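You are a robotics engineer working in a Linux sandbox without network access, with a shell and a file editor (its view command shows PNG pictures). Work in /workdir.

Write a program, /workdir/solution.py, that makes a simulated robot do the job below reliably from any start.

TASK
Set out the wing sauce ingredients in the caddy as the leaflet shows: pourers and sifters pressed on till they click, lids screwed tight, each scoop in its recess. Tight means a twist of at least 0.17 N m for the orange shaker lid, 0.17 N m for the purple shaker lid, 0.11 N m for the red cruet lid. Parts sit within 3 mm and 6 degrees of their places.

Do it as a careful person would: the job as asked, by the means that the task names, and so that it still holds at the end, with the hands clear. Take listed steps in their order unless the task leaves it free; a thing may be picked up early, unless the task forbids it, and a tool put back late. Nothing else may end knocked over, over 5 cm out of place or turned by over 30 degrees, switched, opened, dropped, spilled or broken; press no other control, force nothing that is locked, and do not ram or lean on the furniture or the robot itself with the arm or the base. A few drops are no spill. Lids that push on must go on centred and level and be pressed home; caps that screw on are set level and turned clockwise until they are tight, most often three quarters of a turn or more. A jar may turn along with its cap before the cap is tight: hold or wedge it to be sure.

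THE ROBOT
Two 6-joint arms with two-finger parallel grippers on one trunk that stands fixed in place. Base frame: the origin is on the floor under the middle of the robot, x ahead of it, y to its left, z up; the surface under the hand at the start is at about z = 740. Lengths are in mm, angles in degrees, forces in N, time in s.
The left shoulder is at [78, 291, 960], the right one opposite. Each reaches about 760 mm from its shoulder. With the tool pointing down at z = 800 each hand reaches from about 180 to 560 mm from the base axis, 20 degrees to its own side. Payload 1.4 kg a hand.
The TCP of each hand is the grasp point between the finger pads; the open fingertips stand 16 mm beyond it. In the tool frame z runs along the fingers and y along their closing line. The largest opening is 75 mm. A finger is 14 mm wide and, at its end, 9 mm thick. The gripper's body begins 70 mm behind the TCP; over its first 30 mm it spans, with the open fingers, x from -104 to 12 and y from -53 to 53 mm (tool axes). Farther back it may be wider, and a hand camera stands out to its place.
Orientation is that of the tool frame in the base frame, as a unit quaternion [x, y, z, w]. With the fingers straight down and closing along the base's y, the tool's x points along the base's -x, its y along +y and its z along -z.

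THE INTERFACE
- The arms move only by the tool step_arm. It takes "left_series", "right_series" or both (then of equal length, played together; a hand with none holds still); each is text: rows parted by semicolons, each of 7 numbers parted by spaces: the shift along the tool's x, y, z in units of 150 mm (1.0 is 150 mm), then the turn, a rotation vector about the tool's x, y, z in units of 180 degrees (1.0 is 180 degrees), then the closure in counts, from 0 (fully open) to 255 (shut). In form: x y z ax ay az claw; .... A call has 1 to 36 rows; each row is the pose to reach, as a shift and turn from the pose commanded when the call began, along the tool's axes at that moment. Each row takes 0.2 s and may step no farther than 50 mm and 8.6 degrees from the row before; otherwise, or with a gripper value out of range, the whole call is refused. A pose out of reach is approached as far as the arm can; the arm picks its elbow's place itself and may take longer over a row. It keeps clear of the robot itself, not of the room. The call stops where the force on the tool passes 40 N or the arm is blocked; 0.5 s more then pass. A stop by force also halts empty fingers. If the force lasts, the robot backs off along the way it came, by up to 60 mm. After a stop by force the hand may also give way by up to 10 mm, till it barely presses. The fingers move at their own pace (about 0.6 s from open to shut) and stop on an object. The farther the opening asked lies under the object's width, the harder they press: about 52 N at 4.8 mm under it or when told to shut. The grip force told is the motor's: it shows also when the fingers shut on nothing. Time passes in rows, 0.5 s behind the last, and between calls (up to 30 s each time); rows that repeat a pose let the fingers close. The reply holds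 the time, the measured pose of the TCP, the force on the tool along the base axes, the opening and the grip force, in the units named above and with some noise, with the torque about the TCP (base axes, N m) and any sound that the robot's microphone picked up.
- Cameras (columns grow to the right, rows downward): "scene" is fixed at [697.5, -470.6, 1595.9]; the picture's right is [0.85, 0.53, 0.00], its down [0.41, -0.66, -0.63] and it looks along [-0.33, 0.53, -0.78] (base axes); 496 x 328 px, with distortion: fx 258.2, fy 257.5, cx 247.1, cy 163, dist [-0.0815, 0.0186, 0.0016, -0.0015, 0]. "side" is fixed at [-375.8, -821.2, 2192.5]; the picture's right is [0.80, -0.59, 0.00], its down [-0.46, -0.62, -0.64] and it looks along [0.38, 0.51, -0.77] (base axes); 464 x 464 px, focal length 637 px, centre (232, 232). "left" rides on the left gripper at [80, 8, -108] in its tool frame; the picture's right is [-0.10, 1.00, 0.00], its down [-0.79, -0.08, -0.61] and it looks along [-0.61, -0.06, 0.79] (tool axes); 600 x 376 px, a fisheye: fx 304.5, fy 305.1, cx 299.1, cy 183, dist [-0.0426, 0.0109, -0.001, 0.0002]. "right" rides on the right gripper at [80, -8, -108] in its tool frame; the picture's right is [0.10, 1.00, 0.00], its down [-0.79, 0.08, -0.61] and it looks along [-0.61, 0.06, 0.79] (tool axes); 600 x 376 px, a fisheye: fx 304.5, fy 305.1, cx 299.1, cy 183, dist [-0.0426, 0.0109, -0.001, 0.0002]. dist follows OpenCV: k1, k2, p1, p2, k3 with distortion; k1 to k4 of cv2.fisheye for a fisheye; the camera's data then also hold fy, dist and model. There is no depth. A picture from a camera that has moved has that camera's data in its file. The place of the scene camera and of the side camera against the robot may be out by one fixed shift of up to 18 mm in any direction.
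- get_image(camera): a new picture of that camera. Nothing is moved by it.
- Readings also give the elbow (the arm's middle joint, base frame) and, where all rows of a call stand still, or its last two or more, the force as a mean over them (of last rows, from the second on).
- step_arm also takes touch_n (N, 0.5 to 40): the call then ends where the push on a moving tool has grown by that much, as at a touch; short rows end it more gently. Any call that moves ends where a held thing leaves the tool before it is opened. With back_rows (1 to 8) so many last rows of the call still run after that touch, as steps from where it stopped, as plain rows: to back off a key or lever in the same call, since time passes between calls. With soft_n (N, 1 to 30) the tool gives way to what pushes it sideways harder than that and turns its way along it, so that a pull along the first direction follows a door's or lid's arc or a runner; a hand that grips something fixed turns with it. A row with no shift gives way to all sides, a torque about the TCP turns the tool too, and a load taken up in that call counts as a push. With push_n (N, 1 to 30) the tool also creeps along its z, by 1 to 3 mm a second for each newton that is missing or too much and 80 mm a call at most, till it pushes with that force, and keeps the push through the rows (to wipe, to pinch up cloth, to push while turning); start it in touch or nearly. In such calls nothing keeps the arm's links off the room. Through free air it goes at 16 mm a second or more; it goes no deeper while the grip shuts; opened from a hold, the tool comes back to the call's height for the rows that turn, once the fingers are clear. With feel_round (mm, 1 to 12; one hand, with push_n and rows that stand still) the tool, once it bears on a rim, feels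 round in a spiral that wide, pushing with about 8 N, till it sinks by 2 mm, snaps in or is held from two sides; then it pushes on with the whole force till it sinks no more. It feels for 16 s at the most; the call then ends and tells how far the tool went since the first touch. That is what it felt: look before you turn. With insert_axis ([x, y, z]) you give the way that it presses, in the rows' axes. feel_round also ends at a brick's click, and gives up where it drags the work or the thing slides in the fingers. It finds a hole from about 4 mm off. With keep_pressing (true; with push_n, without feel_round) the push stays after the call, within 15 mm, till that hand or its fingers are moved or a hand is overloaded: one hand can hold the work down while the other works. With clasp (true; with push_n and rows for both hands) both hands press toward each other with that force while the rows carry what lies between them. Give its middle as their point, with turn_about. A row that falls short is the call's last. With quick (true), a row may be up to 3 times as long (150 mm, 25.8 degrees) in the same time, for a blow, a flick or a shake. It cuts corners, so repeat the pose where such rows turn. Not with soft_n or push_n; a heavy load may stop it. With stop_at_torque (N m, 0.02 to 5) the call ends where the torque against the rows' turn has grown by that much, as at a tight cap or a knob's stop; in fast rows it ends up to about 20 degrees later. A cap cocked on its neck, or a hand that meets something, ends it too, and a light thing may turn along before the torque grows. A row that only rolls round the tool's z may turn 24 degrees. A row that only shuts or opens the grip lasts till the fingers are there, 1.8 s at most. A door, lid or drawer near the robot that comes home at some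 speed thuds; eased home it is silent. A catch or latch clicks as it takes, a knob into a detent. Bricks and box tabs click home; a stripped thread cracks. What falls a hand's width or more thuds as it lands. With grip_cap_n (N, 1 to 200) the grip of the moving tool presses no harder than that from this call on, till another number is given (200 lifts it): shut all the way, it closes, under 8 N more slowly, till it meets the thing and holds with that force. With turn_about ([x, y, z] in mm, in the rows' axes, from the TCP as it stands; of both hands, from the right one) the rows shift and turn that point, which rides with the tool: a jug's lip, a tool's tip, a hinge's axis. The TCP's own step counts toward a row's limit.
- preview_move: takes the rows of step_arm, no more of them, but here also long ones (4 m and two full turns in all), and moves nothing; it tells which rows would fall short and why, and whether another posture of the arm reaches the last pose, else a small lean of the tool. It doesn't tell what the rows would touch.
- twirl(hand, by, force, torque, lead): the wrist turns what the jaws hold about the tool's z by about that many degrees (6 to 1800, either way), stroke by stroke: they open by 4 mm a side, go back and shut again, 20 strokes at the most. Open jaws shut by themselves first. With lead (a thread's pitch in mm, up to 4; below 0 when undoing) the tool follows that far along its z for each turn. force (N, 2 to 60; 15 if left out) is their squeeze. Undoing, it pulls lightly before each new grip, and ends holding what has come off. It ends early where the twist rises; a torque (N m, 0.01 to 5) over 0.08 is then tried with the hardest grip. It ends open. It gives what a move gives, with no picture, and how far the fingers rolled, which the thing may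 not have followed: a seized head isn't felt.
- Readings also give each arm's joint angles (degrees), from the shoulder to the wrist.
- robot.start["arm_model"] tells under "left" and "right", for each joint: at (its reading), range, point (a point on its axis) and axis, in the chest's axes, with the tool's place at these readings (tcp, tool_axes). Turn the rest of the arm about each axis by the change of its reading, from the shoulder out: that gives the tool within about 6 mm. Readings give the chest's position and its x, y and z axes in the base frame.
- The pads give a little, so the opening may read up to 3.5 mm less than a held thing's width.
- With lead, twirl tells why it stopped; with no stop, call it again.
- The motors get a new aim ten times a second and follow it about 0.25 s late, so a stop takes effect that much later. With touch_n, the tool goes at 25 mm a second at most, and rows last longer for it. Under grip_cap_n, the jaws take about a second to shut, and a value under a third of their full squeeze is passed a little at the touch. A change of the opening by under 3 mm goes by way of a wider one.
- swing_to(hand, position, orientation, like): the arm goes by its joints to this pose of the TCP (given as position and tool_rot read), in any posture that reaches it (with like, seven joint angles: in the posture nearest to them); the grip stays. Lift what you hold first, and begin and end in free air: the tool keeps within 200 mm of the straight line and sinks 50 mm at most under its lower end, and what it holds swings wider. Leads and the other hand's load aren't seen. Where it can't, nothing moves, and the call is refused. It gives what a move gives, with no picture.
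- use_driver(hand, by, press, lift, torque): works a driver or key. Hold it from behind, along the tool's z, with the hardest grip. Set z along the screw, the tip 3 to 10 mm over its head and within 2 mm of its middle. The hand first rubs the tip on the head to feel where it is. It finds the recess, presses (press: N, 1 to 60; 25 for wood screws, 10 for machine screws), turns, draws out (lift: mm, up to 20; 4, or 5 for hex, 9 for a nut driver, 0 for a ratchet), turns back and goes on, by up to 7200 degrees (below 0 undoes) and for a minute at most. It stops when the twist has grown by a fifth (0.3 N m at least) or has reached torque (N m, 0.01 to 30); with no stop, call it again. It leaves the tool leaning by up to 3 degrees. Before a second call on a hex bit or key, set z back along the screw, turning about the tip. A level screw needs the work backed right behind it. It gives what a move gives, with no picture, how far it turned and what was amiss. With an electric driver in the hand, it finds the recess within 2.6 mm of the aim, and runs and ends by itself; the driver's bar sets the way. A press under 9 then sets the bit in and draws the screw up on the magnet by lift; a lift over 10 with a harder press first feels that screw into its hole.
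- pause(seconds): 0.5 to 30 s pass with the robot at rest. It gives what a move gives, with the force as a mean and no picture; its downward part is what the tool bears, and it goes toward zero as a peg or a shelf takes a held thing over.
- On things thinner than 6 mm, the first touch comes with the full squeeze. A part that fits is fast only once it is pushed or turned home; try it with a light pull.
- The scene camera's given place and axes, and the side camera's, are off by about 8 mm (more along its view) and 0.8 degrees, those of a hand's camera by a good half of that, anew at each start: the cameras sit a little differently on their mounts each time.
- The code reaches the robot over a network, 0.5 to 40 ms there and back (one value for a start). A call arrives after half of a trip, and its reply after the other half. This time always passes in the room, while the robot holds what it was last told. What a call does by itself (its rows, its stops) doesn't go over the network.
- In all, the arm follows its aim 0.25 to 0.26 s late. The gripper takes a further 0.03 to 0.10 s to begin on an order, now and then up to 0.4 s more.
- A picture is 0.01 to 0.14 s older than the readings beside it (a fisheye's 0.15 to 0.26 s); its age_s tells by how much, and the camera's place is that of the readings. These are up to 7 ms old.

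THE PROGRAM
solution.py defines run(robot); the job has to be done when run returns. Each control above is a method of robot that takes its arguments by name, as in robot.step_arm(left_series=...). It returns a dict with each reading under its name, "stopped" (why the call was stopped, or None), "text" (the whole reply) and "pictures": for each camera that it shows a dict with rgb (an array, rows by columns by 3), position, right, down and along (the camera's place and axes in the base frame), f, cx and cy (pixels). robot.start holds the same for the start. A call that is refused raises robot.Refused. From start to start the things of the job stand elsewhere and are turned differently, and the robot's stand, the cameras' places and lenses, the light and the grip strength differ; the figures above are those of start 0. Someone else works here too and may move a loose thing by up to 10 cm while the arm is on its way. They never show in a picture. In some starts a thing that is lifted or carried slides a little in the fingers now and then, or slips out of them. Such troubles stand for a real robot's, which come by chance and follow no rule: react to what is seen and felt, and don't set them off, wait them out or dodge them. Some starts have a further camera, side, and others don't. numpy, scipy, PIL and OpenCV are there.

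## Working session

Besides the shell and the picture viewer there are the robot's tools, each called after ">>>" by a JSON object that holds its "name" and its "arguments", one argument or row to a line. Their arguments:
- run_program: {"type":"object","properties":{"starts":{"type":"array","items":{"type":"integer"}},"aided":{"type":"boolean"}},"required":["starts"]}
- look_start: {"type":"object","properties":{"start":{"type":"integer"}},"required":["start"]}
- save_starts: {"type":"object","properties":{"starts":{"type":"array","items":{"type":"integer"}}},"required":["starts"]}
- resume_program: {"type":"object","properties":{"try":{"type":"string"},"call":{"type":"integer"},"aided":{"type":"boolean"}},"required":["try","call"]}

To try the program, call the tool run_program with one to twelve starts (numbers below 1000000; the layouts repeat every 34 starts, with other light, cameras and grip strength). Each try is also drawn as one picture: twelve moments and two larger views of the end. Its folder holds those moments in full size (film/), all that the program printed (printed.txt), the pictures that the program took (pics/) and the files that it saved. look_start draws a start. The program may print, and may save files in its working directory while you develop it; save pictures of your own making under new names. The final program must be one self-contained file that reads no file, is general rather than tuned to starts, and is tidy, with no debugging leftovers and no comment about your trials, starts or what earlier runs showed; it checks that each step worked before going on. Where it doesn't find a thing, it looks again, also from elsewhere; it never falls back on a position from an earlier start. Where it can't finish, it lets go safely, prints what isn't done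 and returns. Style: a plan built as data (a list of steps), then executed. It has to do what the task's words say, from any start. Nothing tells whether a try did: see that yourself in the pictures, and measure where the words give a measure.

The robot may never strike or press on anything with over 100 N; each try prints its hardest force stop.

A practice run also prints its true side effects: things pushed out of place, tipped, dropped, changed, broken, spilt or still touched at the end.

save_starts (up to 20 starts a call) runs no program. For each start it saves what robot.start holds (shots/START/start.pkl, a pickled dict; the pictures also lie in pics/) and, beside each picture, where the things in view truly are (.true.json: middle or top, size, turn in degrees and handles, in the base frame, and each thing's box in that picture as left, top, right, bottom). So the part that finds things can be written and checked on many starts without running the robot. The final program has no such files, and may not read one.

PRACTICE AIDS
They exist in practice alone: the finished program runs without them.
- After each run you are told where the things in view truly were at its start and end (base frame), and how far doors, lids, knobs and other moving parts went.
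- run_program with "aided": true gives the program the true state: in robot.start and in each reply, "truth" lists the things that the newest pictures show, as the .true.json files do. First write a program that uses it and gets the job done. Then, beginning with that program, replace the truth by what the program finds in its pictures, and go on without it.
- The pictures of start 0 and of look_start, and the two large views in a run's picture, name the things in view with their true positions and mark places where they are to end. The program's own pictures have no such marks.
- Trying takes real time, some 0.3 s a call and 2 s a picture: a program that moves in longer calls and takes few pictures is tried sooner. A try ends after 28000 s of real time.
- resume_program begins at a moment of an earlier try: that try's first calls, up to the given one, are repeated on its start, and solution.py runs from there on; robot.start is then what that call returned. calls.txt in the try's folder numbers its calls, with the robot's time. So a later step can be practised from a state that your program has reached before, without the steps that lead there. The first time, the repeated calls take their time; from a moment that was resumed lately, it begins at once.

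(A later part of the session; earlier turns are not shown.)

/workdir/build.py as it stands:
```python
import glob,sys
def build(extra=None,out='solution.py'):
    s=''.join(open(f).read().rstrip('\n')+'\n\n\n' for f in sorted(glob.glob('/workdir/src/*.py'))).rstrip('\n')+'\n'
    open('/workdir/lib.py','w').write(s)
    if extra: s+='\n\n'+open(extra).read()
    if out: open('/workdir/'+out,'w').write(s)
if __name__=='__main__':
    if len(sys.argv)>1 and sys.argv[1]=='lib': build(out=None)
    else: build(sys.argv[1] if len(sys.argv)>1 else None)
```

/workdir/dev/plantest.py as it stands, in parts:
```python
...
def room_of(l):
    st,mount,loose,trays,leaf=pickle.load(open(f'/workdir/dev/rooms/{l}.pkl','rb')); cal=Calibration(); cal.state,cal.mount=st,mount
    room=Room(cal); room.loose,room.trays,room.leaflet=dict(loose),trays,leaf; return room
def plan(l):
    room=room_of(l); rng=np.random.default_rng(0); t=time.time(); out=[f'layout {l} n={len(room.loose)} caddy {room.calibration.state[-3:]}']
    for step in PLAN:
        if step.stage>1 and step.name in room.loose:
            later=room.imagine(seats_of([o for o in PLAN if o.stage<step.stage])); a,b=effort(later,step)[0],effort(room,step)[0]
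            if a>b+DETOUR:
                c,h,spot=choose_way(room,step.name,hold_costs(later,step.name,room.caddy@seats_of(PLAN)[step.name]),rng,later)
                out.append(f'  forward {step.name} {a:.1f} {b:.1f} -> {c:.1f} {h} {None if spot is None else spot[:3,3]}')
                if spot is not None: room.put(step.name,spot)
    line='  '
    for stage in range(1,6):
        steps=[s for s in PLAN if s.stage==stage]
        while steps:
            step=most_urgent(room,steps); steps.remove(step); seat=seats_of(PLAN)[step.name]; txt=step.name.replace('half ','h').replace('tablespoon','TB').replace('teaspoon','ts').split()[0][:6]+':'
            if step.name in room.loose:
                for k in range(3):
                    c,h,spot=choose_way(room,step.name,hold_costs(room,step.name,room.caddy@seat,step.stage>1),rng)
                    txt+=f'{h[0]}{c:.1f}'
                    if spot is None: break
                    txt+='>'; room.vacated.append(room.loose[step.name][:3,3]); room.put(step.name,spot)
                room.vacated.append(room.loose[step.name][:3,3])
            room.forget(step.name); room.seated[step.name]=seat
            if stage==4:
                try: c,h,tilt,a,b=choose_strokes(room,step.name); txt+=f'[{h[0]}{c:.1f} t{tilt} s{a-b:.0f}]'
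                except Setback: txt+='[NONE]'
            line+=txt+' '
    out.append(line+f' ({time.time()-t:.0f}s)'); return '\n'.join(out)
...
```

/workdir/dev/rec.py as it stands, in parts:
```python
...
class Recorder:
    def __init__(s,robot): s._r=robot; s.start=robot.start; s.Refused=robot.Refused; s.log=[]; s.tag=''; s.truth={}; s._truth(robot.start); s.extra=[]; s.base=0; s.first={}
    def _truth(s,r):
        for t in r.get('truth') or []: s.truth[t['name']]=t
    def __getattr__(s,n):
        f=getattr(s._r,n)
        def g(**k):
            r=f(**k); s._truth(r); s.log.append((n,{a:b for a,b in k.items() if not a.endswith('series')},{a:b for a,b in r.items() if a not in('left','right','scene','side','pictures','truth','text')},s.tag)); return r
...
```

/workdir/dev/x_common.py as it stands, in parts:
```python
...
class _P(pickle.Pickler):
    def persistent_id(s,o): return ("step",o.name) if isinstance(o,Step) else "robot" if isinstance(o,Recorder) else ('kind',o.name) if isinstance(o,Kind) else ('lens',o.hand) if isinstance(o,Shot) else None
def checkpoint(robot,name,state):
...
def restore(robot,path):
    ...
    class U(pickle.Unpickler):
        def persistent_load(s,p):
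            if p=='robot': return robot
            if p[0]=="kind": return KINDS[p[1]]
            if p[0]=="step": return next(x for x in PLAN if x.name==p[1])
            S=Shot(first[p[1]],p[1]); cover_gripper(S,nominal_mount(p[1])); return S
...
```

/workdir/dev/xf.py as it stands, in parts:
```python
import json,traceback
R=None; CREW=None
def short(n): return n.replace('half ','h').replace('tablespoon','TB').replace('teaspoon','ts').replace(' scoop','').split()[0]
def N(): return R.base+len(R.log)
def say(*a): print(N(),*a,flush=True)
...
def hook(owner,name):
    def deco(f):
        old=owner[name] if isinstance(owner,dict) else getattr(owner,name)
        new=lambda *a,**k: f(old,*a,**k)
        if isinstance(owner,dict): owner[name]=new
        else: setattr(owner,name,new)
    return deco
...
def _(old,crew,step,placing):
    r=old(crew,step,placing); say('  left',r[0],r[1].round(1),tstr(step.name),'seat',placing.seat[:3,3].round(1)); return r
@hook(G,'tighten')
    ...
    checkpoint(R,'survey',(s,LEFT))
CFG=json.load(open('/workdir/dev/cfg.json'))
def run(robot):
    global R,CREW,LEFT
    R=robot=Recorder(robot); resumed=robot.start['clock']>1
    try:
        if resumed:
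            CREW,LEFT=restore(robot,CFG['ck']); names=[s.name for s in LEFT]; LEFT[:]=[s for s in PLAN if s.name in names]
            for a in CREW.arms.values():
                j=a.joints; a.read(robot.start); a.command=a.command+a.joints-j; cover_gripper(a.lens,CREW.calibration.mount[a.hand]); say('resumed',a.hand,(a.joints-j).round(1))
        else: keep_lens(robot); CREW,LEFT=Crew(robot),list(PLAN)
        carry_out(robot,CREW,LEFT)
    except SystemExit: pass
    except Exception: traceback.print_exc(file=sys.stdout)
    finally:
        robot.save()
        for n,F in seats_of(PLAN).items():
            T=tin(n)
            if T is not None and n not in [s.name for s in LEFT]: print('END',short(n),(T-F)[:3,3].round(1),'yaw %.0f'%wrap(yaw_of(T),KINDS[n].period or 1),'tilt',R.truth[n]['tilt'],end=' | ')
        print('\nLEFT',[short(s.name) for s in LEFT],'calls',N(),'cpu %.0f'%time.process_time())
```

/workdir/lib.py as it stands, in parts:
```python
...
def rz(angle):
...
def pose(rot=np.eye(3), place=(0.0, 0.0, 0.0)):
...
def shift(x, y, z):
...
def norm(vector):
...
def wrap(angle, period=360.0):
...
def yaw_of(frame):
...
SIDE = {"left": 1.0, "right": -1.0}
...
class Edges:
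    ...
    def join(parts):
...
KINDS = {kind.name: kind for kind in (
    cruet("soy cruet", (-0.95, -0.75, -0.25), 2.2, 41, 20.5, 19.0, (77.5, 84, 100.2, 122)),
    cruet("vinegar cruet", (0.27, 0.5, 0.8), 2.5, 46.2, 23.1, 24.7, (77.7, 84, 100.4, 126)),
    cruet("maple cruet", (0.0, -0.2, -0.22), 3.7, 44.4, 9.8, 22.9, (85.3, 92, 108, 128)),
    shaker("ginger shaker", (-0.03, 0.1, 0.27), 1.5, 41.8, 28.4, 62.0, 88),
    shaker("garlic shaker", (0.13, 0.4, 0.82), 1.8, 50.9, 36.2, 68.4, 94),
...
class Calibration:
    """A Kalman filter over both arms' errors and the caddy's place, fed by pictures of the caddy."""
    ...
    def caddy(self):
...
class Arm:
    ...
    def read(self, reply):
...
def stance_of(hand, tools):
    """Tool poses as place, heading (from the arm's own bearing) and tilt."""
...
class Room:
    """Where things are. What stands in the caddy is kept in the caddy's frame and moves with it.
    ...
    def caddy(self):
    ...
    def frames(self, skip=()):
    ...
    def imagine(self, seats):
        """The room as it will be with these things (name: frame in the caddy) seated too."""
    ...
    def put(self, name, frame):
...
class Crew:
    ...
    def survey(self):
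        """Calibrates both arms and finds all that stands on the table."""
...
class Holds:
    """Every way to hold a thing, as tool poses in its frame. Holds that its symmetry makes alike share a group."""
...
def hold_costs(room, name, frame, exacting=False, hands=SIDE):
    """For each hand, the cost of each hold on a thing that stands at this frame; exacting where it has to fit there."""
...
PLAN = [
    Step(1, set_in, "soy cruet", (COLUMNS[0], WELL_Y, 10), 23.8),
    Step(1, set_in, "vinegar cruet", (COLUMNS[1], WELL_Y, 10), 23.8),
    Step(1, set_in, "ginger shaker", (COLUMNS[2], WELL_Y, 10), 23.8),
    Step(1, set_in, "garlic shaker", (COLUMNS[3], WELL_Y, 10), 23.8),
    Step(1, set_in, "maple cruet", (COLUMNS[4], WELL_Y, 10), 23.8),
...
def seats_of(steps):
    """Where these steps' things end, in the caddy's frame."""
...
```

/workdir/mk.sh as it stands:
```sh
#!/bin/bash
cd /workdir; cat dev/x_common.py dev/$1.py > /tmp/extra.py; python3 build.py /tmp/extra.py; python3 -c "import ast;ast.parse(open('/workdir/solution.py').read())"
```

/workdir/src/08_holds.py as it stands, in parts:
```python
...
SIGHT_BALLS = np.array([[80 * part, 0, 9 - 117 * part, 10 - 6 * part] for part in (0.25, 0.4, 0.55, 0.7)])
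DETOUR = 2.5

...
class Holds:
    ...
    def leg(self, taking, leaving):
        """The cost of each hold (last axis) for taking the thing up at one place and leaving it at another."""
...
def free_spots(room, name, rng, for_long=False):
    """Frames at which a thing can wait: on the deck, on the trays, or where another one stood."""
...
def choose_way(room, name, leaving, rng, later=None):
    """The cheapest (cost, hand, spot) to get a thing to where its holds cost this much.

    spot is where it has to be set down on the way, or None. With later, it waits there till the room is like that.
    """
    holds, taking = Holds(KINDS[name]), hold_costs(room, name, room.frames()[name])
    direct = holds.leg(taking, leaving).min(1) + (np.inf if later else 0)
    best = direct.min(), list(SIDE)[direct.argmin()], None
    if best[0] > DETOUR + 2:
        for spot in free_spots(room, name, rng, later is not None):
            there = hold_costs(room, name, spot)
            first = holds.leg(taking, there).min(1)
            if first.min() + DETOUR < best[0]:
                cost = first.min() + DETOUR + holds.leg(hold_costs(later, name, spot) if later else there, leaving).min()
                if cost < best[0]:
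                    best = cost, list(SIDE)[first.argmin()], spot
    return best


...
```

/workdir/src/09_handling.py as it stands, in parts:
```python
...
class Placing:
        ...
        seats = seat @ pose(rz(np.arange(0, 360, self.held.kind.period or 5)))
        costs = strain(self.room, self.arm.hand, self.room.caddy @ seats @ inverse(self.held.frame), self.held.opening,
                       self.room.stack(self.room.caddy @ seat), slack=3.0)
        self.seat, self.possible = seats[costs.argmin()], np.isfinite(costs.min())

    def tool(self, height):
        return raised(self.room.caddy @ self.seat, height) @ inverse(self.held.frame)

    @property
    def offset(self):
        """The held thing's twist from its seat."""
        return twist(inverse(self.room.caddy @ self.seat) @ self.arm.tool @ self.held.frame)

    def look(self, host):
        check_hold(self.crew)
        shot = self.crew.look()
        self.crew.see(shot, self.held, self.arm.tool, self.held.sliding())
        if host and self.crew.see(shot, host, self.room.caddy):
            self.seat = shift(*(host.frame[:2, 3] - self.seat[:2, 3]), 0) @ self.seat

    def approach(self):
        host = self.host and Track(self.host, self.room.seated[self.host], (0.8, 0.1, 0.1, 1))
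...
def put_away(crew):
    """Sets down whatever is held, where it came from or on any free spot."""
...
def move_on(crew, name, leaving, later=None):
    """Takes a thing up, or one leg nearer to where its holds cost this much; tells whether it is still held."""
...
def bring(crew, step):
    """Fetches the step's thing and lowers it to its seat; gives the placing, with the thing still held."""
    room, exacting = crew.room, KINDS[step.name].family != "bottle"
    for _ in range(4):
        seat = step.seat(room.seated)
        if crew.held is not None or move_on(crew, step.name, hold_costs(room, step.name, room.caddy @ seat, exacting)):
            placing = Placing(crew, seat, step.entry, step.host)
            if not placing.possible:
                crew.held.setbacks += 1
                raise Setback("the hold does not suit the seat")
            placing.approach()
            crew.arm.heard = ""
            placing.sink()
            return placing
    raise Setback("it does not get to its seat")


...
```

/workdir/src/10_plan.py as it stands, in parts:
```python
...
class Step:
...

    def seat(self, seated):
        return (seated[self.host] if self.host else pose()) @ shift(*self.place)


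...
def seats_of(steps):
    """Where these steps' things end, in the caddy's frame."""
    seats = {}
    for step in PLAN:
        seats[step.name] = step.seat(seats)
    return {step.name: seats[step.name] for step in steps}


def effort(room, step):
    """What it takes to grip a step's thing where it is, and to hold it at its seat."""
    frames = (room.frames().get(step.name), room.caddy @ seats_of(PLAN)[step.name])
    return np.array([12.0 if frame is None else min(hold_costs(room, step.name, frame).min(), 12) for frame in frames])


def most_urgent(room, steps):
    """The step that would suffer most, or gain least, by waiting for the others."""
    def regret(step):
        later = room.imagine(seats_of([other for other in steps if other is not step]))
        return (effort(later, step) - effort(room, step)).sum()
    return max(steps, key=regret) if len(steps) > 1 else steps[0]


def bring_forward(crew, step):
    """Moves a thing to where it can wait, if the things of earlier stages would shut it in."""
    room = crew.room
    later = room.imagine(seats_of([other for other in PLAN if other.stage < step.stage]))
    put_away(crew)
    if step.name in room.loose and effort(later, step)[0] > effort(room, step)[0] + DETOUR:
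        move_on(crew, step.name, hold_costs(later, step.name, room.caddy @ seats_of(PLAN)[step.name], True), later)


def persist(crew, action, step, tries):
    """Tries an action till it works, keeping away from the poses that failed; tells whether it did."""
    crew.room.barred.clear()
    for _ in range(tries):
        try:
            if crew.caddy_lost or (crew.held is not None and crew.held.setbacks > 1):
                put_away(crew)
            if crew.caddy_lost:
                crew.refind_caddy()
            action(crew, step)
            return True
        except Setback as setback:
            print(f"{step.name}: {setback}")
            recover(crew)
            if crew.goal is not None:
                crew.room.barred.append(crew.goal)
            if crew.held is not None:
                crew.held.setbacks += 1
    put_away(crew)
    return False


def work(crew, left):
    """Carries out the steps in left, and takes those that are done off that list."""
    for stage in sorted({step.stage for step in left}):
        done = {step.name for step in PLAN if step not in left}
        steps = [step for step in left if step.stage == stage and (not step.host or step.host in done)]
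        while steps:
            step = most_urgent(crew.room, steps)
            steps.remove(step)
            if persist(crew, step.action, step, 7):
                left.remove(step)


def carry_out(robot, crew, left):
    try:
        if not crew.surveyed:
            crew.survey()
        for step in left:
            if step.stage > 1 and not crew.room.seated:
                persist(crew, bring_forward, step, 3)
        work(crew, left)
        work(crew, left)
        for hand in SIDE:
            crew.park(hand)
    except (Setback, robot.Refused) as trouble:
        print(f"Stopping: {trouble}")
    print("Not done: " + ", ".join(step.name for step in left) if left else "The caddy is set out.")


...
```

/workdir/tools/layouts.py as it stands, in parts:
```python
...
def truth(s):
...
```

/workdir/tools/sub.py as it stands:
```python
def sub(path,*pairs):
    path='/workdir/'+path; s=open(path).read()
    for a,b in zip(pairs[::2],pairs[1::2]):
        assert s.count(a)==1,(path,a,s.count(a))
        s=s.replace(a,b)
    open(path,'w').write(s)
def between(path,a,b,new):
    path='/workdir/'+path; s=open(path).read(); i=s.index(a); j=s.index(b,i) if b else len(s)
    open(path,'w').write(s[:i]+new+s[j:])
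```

```bash
cd /workdir && ./py <<'E'
import os
from layouts import truth
for l in range(34):
    if os.path.exists(f'rooms/{l}.pkl') and l!=12: continue
    T=truth(l); c=T['bamboo caddy']; cal=Calibration(); cal.state[-3:]=*c['centre'][:2],c['yaw']; loose={}
    for n,t in T.items():
        if n in KINDS:
            F=pose(rz(t['yaw']),[*t['centre'][:2],740]); loose[n]=F@shift(0,t['size'][1]/2-t['size'][0]/2,0) if 'scoop' in n else F
    room=Room(cal); x,y=c['centre'][:2]; room.trays=[shift(x+10,y+s*315,740) for s in (-1,1)]
    xs=max(F[0,3] for F in loose.values() if abs(F[1,3]-y)<260)
    room.leaflet=shift(max(x+235,xs+35),y,740)
    for n,F in loose.items(): room.put(n,F)
    pickle.dump((cal.state,cal.mount,room.loose,room.trays,room.leaflet),open(f'rooms/{l}.pkl','wb'))
E
cd dev; export OMP_NUM_THREADS=1 OPENBLAS_NUM_THREADS=1; (python3 plantest.py 1 2 3 5 6 7 8 9 10 11 12 13 14 15 16 > /tmp/p1.txt 2>&1 &  python3 plantest.py 17 18 20 21 22 23 24 25 26 27 28 29 30 31 32 33 > /tmp/p2.txt 2>&1; wait); cat /tmp/p1.txt /tmp/p2.txt
```

```text
layout 1 n=16 caddy [500.44  20.91 -88.74]
  ginger:l0.5 garlic:l0.8 vinega:l0.3 maple:l1.1 soy:l1.3 beige:r7.3>l0.7 blue:r3.2>l0.5 yellow:r1.8 white:r2.0 orange:r1.3[r3.3 t41 s40] purple:r1.0[r3.0 t32 s60] red:r1.1[r1.6 t32 s80] hTB:r0.5 hts:r3.3>l0.3 ts:r0.2 TB:r0.2  (54s)
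layout 2 n=16 caddy [372.35  29.83 -87.62]
  garlic:l0.2 soy:l0.1 vinega:l0.1 ginger:l0.2 maple:l0.4 blue:r1.0 beige:r0.9 yellow:r0.5 white:r0.2 orange:r0.4[l1.8 t10 s100] red:r0.3[r0.9 t10 s120] purple:l1.0[r1.6 t10 s80] hTB:r0.4 TB:r4.0>l0.3 ts:r0.3 hts:r3.6>r0.7  (52s)
layout 3 n=16 caddy [521.2   49.94  86.36]
  ginger:l0.2 garlic:l0.3 soy:l1.1 vinega:l0.3 maple:l0.2 blue:r0.2 beige:r0.6 yellow:r0.6 white:r0.9 red:r1.6[l0.9 t10 s120] purple:r1.6[l1.4 t10 s80] orange:r4.6[l1.8 t20 s60] hTB:linf hts:r13.4>l9.5 ts:r16.2>l9.9 TB:linf  (63s)
layout 5 n=15 caddy [328. 116. -91.]
  ginger:l0.2 garlic:l0.2 soy:l0.5 vinega:l0.1 maple:l0.1 blue:r1.7 beige:r1.0 yellow:r0.7 white:l0.3 orange:r0.9[l1.4 t0 s100] purple:r0.4[l1.4 t20 s100] red:[r0.9 t10 s120] hTB:l1.3 hts:r1.2 ts:r0.9 TB:r0.8  (32s)
layout 6 n=15 caddy [395.  75. -89.]
  ginger:l0.2 garlic:l0.3 soy:l0.1 vinega:l0.1 maple:l0.3 blue:l0.8 beige:r1.9 yellow:r0.5 white:r0.4 orange:r0.5[l1.8 t10 s100] purple:r0.3[l1.7 t20 s80] red:[r1.0 t20 s120] hTB:r0.5 hts:r4.0 ts:r0.3 TB:r5.6>r0.3  (33s)
layout 7 n=16 caddy [395.22 115.25 -88.82]
  garlic:l0.1 soy:l0.1 vinega:l0.2 ginger:l0.3 maple:l0.2 blue:r3.1>l0.2 beige:r1.7 yellow:r1.3 white:l0.3 orange:r0.9[l1.8 t10 s100] purple:r2.5[l1.6 t20 s80] red:r0.7[r1.1 t26 s120] hTB:l0.4 hts:r1.6 ts:r5.6>l0.3 TB:r0.2  (43s)
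layout 8 n=16 caddy [471.58  71.84 181.28]
  soy:l0.8 ginger:l0.3 garlic:l0.1 vinega:l0.5 maple:l0.5 blue:r1.6 beige:r0.8 yellow:r0.5 white:r0.5 orange:r1.3[r1.6 t26 s80] red:r0.4[l0.9 t10 s120] purple:r0.7[r1.3 t10 s100] hTB:l1.3 hts:l0.4 ts:r3.1>l0.4 TB:r9.0  (34s)
layout 9 n=16 caddy [436.47 217.64   5.53]
  vinega:l0.6 ginger:l0.2 soy:l1.4 garlic:l0.1 maple:l0.2 blue:l1.9 beige:l0.3 yellow:l0.6 white:l0.3 orange:r3.1>l0.1[l1.2 t0 s100] red:l3.0[l1.1 t20 s100] purple:l0.4[l1.4 t20 s80] hTB:r0.7 hts:r3.2 ts:r3.3>l0.4 TB:l3.9>l0.9  (38s)
layout 10 n=15 caddy [350. 210. -90.]
  garlic:l0.1 soy:l0.3 vinega:l0.2 ginger:l0.7 maple:l0.2 blue:l0.6 beige:l0.2 yellow:l0.4 white:r0.8 orange:l1.3[l1.5 t0 s80] purple:r0.8[l1.5 t20 s80] red:[l0.9 t10 s120] hTB:l0.6 TB:r1.0 hts:l4.2 ts:l0.9  (25s)
layout 11 n=15 caddy [332. 170. -91.]
  ginger:l0.2 garlic:l0.2 vinega:l0.1 soy:l0.2 maple:l0.6 blue:r3.8>l0.2 beige:l8.6 yellow:r0.7 white:r0.4 orange:r0.8[l1.5 t0 s80] purple:r0.4[l1.4 t20 s100] red:[l0.9 t10 s120] hTB:l1.3 hts:r1.3 ts:r1.1 TB:r1.5  (38s)
layout 12 n=15 caddy [413.  46.  -9.]
  soy:l0.1 garlic:l0.1 vinega:l0.1 ginger:l0.1 maple:l0.3 blue:r0.3 beige:r0.3 yellow:r0.7 white:r0.9 orange:r0.7[l1.3 t0 s100] red:[l1.4 t26 s80] purple:r0.9[l1.4 t20 s80] hTB:r0.2 hts:r3.1>l0.4 ts:r3.5 TB:r4.4>r1.6  (27s)
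layout 13 n=15 caddy [400. 110. -90.]
  garlic:l0.2 soy:l0.1 vinega:l0.2 ginger:l0.8 maple:l0.2 blue:r3.1>l0.2 beige:l0.8 yellow:r0.8 white:r0.9 orange:r0.8[l1.9 t10 s100] purple:r0.5[l1.7 t20 s80] red:[r1.1 t26 s120] hTB:l0.4 hts:r4.1 TB:r0.2 ts:r0.3  (25s)
layout 14 n=15 caddy [400.  60. -90.]
  ginger:l0.2 garlic:l1.0 soy:l0.2 vinega:l0.1 maple:l0.3 blue:r2.2 beige:l0.4 yellow:r1.0 white:r0.3 orange:r1.6[l1.9 t10 s100] purple:r0.3[r1.7 t20 s60] red:[r1.0 t20 s120] hTB:r0.4 hts:r0.6 TB:r0.2 ts:r0.3  (16s)
layout 15 n=15 caddy [400.  60. -90.]
  ginger:l0.2 garlic:l0.2 soy:l0.2 vinega:l0.1 maple:l0.3 blue:r1.9 beige:l1.0 yellow:r0.6 white:r0.6 orange:r0.5[l1.9 t10 s100] purple:r0.3[r1.7 t20 s60] red:[r1.0 t20 s120] hTB:r4.0 hts:r0.6 ts:l4.2 TB:r0.2  (17s)
layout 16 n=15 caddy [ 388.  144. -179.]
  ginger:l0.2 garlic:l0.2 soy:l0.3 vinega:l0.1 maple:l0.1 blue:r1.1 beige:r0.7 yellow:r0.6 white:r0.2 red:[r0.9 t10 s120] purple:r0.2[l1.2 t10 s100] orange:r0.4[l1.6 t26 s80] hTB:l5.2 hts:l2.7 ts:l0.5 TB:r5.6>l2.2  (26s)
layout 17 n=15 caddy [ 337.   64. -100.]
  ginger:l0.2 soy:l0.1 garlic:l0.2 vinega:l0.2 maple:l0.3 blue:r1.4 beige:r0.5 yellow:r0.4 white:r0.3 orange:r0.4[l1.5 t0 s80] red:[r0.9 t10 s120] purple:r0.8[r1.2 t10 s100] hTB:r0.6 hts:r1.4 ts:r6.5>r1.0 TB:r0.9  (38s)
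layout 18 n=15 caddy [400. 160. -90.]
  garlic:l0.2 vinega:l0.1 soy:l0.3 ginger:l0.2 maple:l0.5 blue:r2.9>l0.2 beige:l0.3 yellow:l0.4 white:r0.9 orange:r1.3[l1.7 t0 s80] purple:l1.5[l1.6 t20 s80] red:[l1.1 t20 s100] hTB:r3.0>l0.2 hts:l3.9 ts:r3.7>l0.4 TB:l0.6  (49s)
layout 20 n=16 caddy [437.81 162.5  -79.93]
  ginger:l0.5 garlic:l0.9 soy:l0.1 vinega:l0.2 maple:l0.4 blue:r3.4>l0.2 beige:l1.8 yellow:l2.1 white:r1.7 orange:r2.5[l1.8 t10 s100] purple:l1.8[l1.7 t20 s60] red:r1.0[l1.4 t32 s100] hTB:l0.4 hts:r0.5 ts:r0.3 TB:r0.2  (37s)
layout 21 n=15 caddy [400. 110. -90.]
  garlic:l0.1 soy:l0.1 vinega:l0.2 ginger:l0.2 maple:l0.2 blue:r3.0>l0.2 beige:l1.3 yellow:r0.8 white:l0.6 orange:r0.8[l1.9 t10 s100] purple:l0.6[l1.7 t20 s80] red:[r1.1 t26 s120] hTB:l0.4 hts:r0.4 TB:r0.2 ts:r0.3  (40s)
layout 22 n=15 caddy [450.  60. -90.]
  ginger:l0.2 garlic:l0.4 soy:l0.3 vinega:l0.2 maple:l0.7 blue:r4.2>l0.3 beige:r1.7 yellow:r0.9 white:r0.8 red:[r1.2 t26 s100] purple:r0.8[l2.6 t26 s60] orange:r1.0[l3.6 t20 s30] hTB:r0.5 hts:r5.3 ts:l0.4 TB:r3.5>r0.4  (49s)
layout 23 n=15 caddy [344.  29. -91.]
  ginger:l0.2 garlic:l0.2 soy:l0.1 vinega:l0.1 maple:l0.3 blue:r0.8 beige:l2.2 yellow:r0.3 white:l0.6 orange:r0.3[r1.7 t26 s80] red:[r0.9 t10 s120] purple:r0.2[r1.3 t10 s100] hTB:r1.0 hts:r1.9 ts:r1.0 TB:r0.8  (32s)
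layout 24 n=15 caddy [387. 214.  92.]
  ginger:l0.4 garlic:l0.3 vinega:l1.0 soy:l0.2 maple:l1.2 blue:l0.8 beige:l1.3 yellow:l0.6 white:r1.3 red:[l0.9 t10 s120] purple:r1.3[l1.6 t10 s80] orange:l0.4[l1.8 t20 s60] hTB:r6.4>l0.6 hts:r3.8>l0.4 ts:l0.9 TB:l0.9  (38s)
layout 25 n=15 caddy [400.  60. -90.]
  ginger:l0.2 garlic:l0.2 soy:l0.3 vinega:l0.1 maple:l0.3 blue:l1.3 beige:l2.0 yellow:r4.2 white:l0.4 orange:r0.7[l1.9 t10 s100] purple:r0.3[r1.7 t20 s60] red:[r1.0 t20 s120] hTB:r0.4 hts:r0.4 ts:r0.3 TB:r3.5>r0.6  (28s)
layout 26 n=16 caddy [491.48  72.43 -89.53]
  ginger:l0.3 garlic:l0.5 vinega:l0.2 soy:l1.3 maple:l1.3 blue:r4.2>l0.3 beige:r3.2>l0.5 yellow:l2.5 white:r1.8 red:r1.1[r1.8 t37 s80] purple:r2.3[l2.7 t37 s80] orange:r2.1[l4.8 t32 s40] hTB:r0.7 hts:r0.5 ts:r0.2 TB:r3.5>r0.4  (32s)
layout 27 n=15 caddy [455. 159. -89.]
  ginger:l0.2 garlic:l0.3 vinega:l0.3 soy:l0.2 maple:l0.3 blue:l1.9 beige:r3.1>l0.3 yellow:l4.1 white:l0.3 orange:r2.2[l2.5 t10 s40] purple:r1.9[l2.0 t20 s120] red:[l1.4 t32 s100] hTB:l0.4 hts:r0.9 ts:r0.3 TB:r1.3  (24s)
layout 28 n=15 caddy [350.  60. -90.]
  ginger:l0.2 garlic:l0.2 soy:l0.1 vinega:l0.1 maple:l0.2 blue:r2.2 beige:r0.7 yellow:r0.4 white:r0.2 orange:r0.7[l1.6 t0 s100] red:[r0.9 t10 s120] purple:r0.4[r1.4 t10 s80] ts:l7.7>r0.5 hTB:r1.0 hts:r0.6 TB:r1.2  (31s)
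layout 29 n=16 caddy [455.12 150.79 -91.34]
  forward white sifter 12.0 0.3 -> 3.4 left [407.23  99.14 758.  ]
  forward orange shaker lid 3.0 0.2 -> 3.2 left [410.84 233.1  758.  ]
  ginger:l0.1 garlic:l0.2 vinega:l0.2 soy:l1.6 maple:l0.4 blue:l2.8 beige:l3.0 yellow:l1.0 white:l0.3 purple:r1.6[l2.0 t20 s120] red:r0.7[l1.6 t32 s80] orange:l0.4[l2.8 t10 s40] hTB:l0.4 hts:r1.6 ts:r0.3 TB:r5.8>r0.3  (41s)
layout 30 n=15 caddy [350. 110. -90.]
  ginger:l0.2 garlic:l0.2 soy:l0.1 vinega:l0.1 maple:l0.2 blue:l2.1 beige:r1.4 yellow:l0.7 white:r0.6 orange:r0.5[l1.4 t0 s100] purple:r0.3[l1.5 t20 s80] red:[r1.0 t20 s120] hTB:l1.4 hts:r1.2 TB:r3.2>l0.5 ts:r0.9  (25s)
layout 31 n=15 caddy [400. 160. -90.]
  garlic:l0.1 vinega:l0.3 soy:l0.2 ginger:l0.3 maple:l0.2 blue:l0.5 beige:l0.2 yellow:r1.4 white:l1.4 orange:r1.3[l1.7 t0 s80] purple:r0.8[l1.6 t20 s80] red:[l1.1 t20 s100] hTB:l0.4 hts:r0.7 TB:r0.3 ts:r0.4  (18s)
layout 32 n=16 caddy [538.55 141.79 -84.25]
  ginger:l0.5 garlic:l0.7 vinega:l0.3 soy:l0.3 maple:l1.0 beige:r3.8>l0.5 blue:r3.5>l0.5 yellow:r4.0>l1.2 white:l3.8 orange:l2.8[l4.1 t41 s40] red:r2.2[l2.6 t48 s60] purple:r4.7>l1.1[l3.1 t37 s60] hTB:l0.2 hts:r2.7 ts:r0.7 TB:r0.2  (40s)
layout 33 n=16 caddy [503.56 166.4  164.43]
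  soy:l0.6 ginger:l0.2 vinega:l0.6 maple:l0.3 garlic:l2.2 blue:r2.2 beige:l1.6 yellow:l0.6 white:r0.5 red:r0.3[l0.9 t10 s120] purple:r0.6[l1.1 t10 s100] orange:r1.6[l1.6 t26 s80] hTB:l9.0 hts:l4.3>l0.5 ts:r9.0>l1.5 TB:r7.2>l0.7  (27s)
```

```bash
cd /workdir && ./py <<'E'
from plantest import *
for l in (3,8,33,24):
    room=room_of(l); later=room.imagine(seats_of([o for o in PLAN if o.stage<5]))
    for st in PLAN[-4:]:
        seat=room.caddy@seats_of(PLAN)[st.name]; H=Holds(KINDS[st.name])
        c=hold_costs(later,st.name,seat,True); t=hold_costs(later,st.name,room.loose[st.name]) ; txt=''
        for cc,F in ((c,seat),(t,room.loose[st.name])):
            for k,h in enumerate(SIDE):
                i=cc[k].argmin(); txt+=f' | {h[0]} {cc[k,i]:.1f} '+(f'{H.points[i][1]:.0f} {stance_of(h,F@H.tools[i])[3:].round(0)}' if np.isfinite(cc[k,i]) else '')
        print(l,st.name[:10],seat[:2,3].round(0),room.loose[st.name][:2,3].round(0),txt)
E
```

```text
3 half table [519. -14.] [ 478. -171.]  | l inf  | r inf  | l 0.6 -76 [54. 36.] | r 0.2 -34 [-19.   9.]
3 half teasp [523.  47.] [ 592. -420.]  | l 8.0 0 [40. 20.] | r 12.7 0 [-26.  26.] | l inf  | r 0.1 -29 [12. 10.]
3 teaspoon s [527. 113.] [ 560. -243.]  | l 6.6 0 [48. 10.] | r inf  | l inf  | r 0.1 -47 [-11.  19.]
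3 tablespoon [531. 179.] [ 480. -280.]  | l 6.2 0 [-19.  10.] | r inf  | l inf  | r 0.1 -38 [-4.  8.]
8 half table [535.  75.] [ 469. -167.]  | l 0.3 -49 [-69.  10.] | r inf  | l 0.6 -76 [56. 33.] | r 0.3 -34 [-19.  11.]
8 half teasp [474.  74.] [ 320. -165.]  | l 0.2 -76 [-69.  10.] | r 8.8 0 [50. 26.] | l 0.2 -76 [-23.  10.] | r 0.4 -44 [65. 20.]
8 teaspoon s [408.  72.] [ 469. -222.]  | l 0.2 -76 [-65.  10.] | r 6.5 0 [89.  0.] | l 1.8 0 [ 6. 44.] | r 0.1 -32 [-12.   9.]
8 tablespoon [342.  71.] [ 477. -437.]  | l 0.2 -53 [-57.  10.] | r 6.2 0 [ 9. 10.] | l inf  | r 0.1 -38 [-2.  8.]
33 half table [566. 151.] [481. -88.]  | l 6.8 0 [-75.  32.] | r inf  | l 0.3 -49 [44. 18.] | r 0.3 -34 [-32.   8.]
33 half teasp [507. 167.] [ 506. -149.]  | l 0.4 -76 [82.  0.] | r inf  | l 0.8 -76 [61. 49.] | r 0.1 -29 [-10.  11.]
33 teaspoon s [443. 185.] [ 430. -304.]  | l 0.4 -76 [80.  0.] | r inf  | l inf  | r 3.2 0 [ 1. 26.]
33 tablespoon [380. 203.] [ 691. -204.]  | l 0.3 -76 [78.  0.] | r inf  | l inf  | r 1.6 0 [-2. 38.]
24 half table [391. 150.] [ 310. -264.]  | l 0.1 -76 [22.  0.] | r inf  | l 4.0 0 [32. 37.] | r 0.2 -34 [  3. -10.]
24 half teasp [389. 211.] [ 489. -265.]  | l 0.1 -76 [14.  0.] | r inf  | l inf  | r 0.1 -29 [10. 10.]
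24 teaspoon s [387. 277.] [326. -79.]  | l 0.1 -76 [5. 0.] | r inf  | l 0.1 -47 [38. 10.] | r 0.1 -76 [-45.  10.]
24 tablespoon [384. 343.] [ 363. -159.]  | l 0.1 -76 [-5.  0.] | r inf  | l 0.6 -53 [-104.  -10.] | r 0.1 -38 [-12.  10.]
```

```bash
cd /workdir && PYTHONPATH=$PYTHONPATH:/workdir/tools python3 - <<'E'
from sub import *
between('src/08_holds.py','    if best[0] > DETOUR + 2:','    return best','''    for bearable in (2, 4, 6):
        for spot in free_spots(room, name, rng, later is not None) if best[0] > DETOUR + bearable else ():
            there = hold_costs(room, name, spot)
            first = holds.leg(taking, there).min(1)
            if first.min() + DETOUR < best[0]:
                cost = first.min() + DETOUR + holds.leg(hold_costs(later, name, spot) if later else there, leaving).min()
                if cost < best[0]:
                    best = cost, list(SIDE)[first.argmin()], spot
''')
between('src/10_plan.py','def effort(','def persist(','''def effort(room, step):
    """What it takes to grip a step's thing where it is, and to hold it at its seat; HOPELESS at the most."""
    here, seat = room.frames().get(step.name), room.caddy @ seats_of(PLAN)[step.name]
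    return np.minimum([HOPELESS if here is None else hold_costs(room, step.name, here).min(),
                       hold_costs(room, step.name, seat, step.exacting).min()], HOPELESS)


def most_urgent(room, steps):
    """The step that would suffer most, or gain least, by waiting for the others."""
    def regret(step):
        later = room.imagine(seats_of([other for other in steps if other is not step]))
        return (effort(later, step) - effort(room, step)).sum()
    return max(steps, key=regret) if len(steps) > 1 else steps[0]


def at_its_turn(room, step):
    """The room as it will be when a step's stage begins."""
    return room.imagine(seats_of([other for other in PLAN if other.stage < step.stage]))


def arrange(room):
    """The plan for this room: only where the bottles would bar a recess do the scoops behind them go first."""
    efforts = {step: (effort(room, step)[1], effort(at_its_turn(room, step), step)[1])
               for step in PLAN if KINDS[step.name].family == "scoop"}
    if not any(now < later == HOPELESS for now, later in efforts.values()):
        return list(PLAN)
    early = [step for step, (now, later) in efforts.items() if later > now + DETOUR]
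    return [replace(step, stage=0) for step in early] + [step for step in PLAN if step not in early]


def bring_forward(crew, step):
    """Moves a thing to where it can wait, if the things of earlier stages would shut it in."""
    room, later = crew.room, at_its_turn(crew.room, step)
    put_away(crew)
    if step.name in room.loose and effort(later, step)[0] > effort(room, step)[0] + DETOUR:
        move_on(crew, step.name, hold_costs(later, step.name, room.caddy @ seats_of(PLAN)[step.name], True), later)


''')
sub('src/10_plan.py','''    def seat(self, seated):''','''    @property
    def exacting(self):
        """Whether the thing has to be held quite true to go onto its seat."""
        return KINDS[self.name].family != "bottle"

    def seat(self, seated):''',
"done = {step.name for step in PLAN if step not in left}","done = set(KINDS) - {step.name for step in left}",
'''            crew.survey()
''','''            crew.survey()
            left[:] = arrange(crew.room)
''')
sub('src/08_holds.py',"DETOUR = 2.5","DETOUR, HOPELESS = 2.5, 15.0")
sub('src/09_handling.py','''    room, exacting = crew.room, KINDS[step.name].family != "bottle"
    for _ in range(4):
        seat = step.seat(room.seated)
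        if crew.held is not None or move_on(crew, step.name, hold_costs(room, step.name, room.caddy @ seat, exacting)):''','''    room = crew.room
    for _ in range(4):
        seat = step.seat(room.seated)
        if crew.held or move_on(crew, step.name, hold_costs(room, step.name, room.caddy @ seat, step.exacting)):''')
sub('dev/plantest.py',"    for step in PLAN:\n","    P=arrange(room)\n    for step in P:\n","for stage in range(1,6):\n        steps=[s for s in PLAN","for stage in range(0,6):\n        steps=[s for s in P","room.caddy@seat,step.stage>1)","room.caddy@seat,step.exacting)")
sub('dev/rec.py',"        for t in r.get('truth') or []: s.truth[t['name']]=t\n","""        for t in r.get('truth') or []:
            o=s.truth.get(t['name']); s.truth[t['name']]=t
            if o is not None and s.watch: s.watch(o,t)
""","s.log=[]; s.tag=''","s.watch=None; s.log=[]; s.tag=''")
sub('dev/xf.py',"CFG=json.load","""def watch(o,t):
    n=t['name']; d=np.array(t['centre'])-o['centre']
    if CREW is not None and CREW.held is not None and CREW.held.kind.name==n: return
    if norm(d)>3.5 or abs(t['tilt']-o['tilt'])>4 or (n=='bamboo caddy' and norm(d)>1.5): say('  !! MOVED',short(n),d,'to',t['centre'],'yaw',o['yaw'],t['yaw'],'tilt',o['tilt'],t['tilt'])
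@hook(Arm,'send')
def _(old,a,rows):
    if N()>CFG.get('calls',1300): raise SystemExit
    r=old(a,rows); h=CREW and CREW.held
    if h and a is CREW.arm: R.extra.append(('held',N(),h.kind.name,a.tool,h.frame,R.truth.get(h.kind.name),a.opening,CREW.room.caddy))
    if not r: say('  STOP',a.stop,'F',a.force.round(1),stance_of(a.hand,a.tool).round(0))
    return r
CFG=json.load""","R=robot=Recorder(robot);","R=robot=Recorder(robot); R.watch=watch;",
"""    r=old(crew,step,placing); say('  left',r[0],r[1].round(1),tstr""","""    r=old(crew,step,placing); say('  left',r if r is None else r.round(1),tstr""",
"if T is not None and n not in [s.name for s in LEFT]: print('END',short(n),(T-F)[:3,3].round(1),'yaw %.0f'%wrap(yaw_of(T),KINDS[n].period or 1),'tilt',R.truth[n]['tilt'],end=' | ')",
"if T is not None and n not in [s.name for s in LEFT]: print(short(n),*(T-F)[:3,3].round().astype(int),'y%.0f'%wrap(yaw_of(T),KINDS[n].period or 1),'t%d'%R.truth[n]['tilt'],end='|')",
"        carry_out(robot,CREW,LEFT)","        with open('dev.txt','w') as f, contextlib.redirect_stdout(f): carry_out(robot,CREW,LEFT)",
"import json,traceback","import json,traceback,contextlib",
"        print('\\nLEFT'","        print('\\n'+''.join(l[:110]+'\\n' for l in open('dev.txt').read().splitlines() if l[:1].isalpha() and not l.startswith('CK'))[-700:],end='')\n        print('LEFT'")
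sub('dev/x_common.py','("step",o.name) if','("step",o.name,o.stage) if','return next(x for x in PLAN if x.name==p[1])','return replace(next(x for x in PLAN if x.name==p[1]),stage=p[2])')
sub('dev/xf.py',"names=[s.name for s in LEFT]; LEFT[:]=[s for s in PLAN if s.name in names]","pass")
E
python3 build.py lib; cd dev;  export OMP_NUM_THREADS=1 OPENBLAS_NUM_THREADS=1; python3 plantest.py 3 8 & python3 plantest.py 33 11; wait; cat cfg.json
```

```text
layout 3 n=16 caddy [521.2   49.94  86.36]
  hTB:l4.4>r0.9 hts:r6.7>l1.1 ts:r3.9>l1.1 TB:r6.1>l1.1 ginger:l0.2 garlic:l0.3 soy:l1.1 vinega:l0.3 maple:l0.2 blue:r0.2 beige:r0.6 yellow:r0.6 white:r0.9 red:r1.6[l0.9 t10 s120] purple:r1.6[l1.4 t10 s80] orange:r4.6[l1.8 t20 s60]  (56s)
layout 33 n=16 caddy [503.56 166.4  164.43]
  soy:l0.6 ginger:l0.2 vinega:l0.6 maple:l0.3 garlic:l2.2 blue:r2.2 beige:l1.6 yellow:l0.6 white:r0.5 red:r0.3[l0.9 t10 s120] purple:r0.6[l1.1 t10 s100] orange:r1.6[l1.6 t26 s80] hTB:l9.0 hts:r3.4>l0.7 ts:r8.7>l1.4 TB:r7.0>l1.2  (70s)
layout 8 n=16 caddy [471.58  71.84 181.28]
  soy:l0.8 ginger:l0.3 garlic:l0.1 vinega:l0.5 maple:l0.5 blue:r1.6 beige:r0.8 yellow:r0.5 white:r0.5 orange:r1.3[r1.6 t26 s80] red:r0.4[l0.9 t10 s120] purple:r0.7[r1.3 t10 s100] hTB:l1.3 hts:l0.4 ts:r3.1>l0.4 TB:r4.9>l2.2  (36s)
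layout 11 n=15 caddy [332. 170. -91.]
  ginger:l0.2 garlic:l0.2 vinega:l0.1 soy:l0.2 maple:l0.6 blue:r3.8>l0.2 beige:l8.6 yellow:r0.7 white:r0.4 purple:r0.4[l1.4 t20 s100] red:[l0.9 t10 s120] orange:r0.8[l2.1 t10 s80] hTB:l1.3 hts:r1.3 ts:r1.1 TB:r1.5  (62s)
{}
```

```bash
cd /workdir && ./mk.sh xf && df -h /workdir | tail -1 && free -m | head -2
```

```text
/dev/vda        252G  3.0G   79G   4% /
               total        used        free      shared  buff/cache   available
Mem:            3987         364        3568          13         278        3622
```

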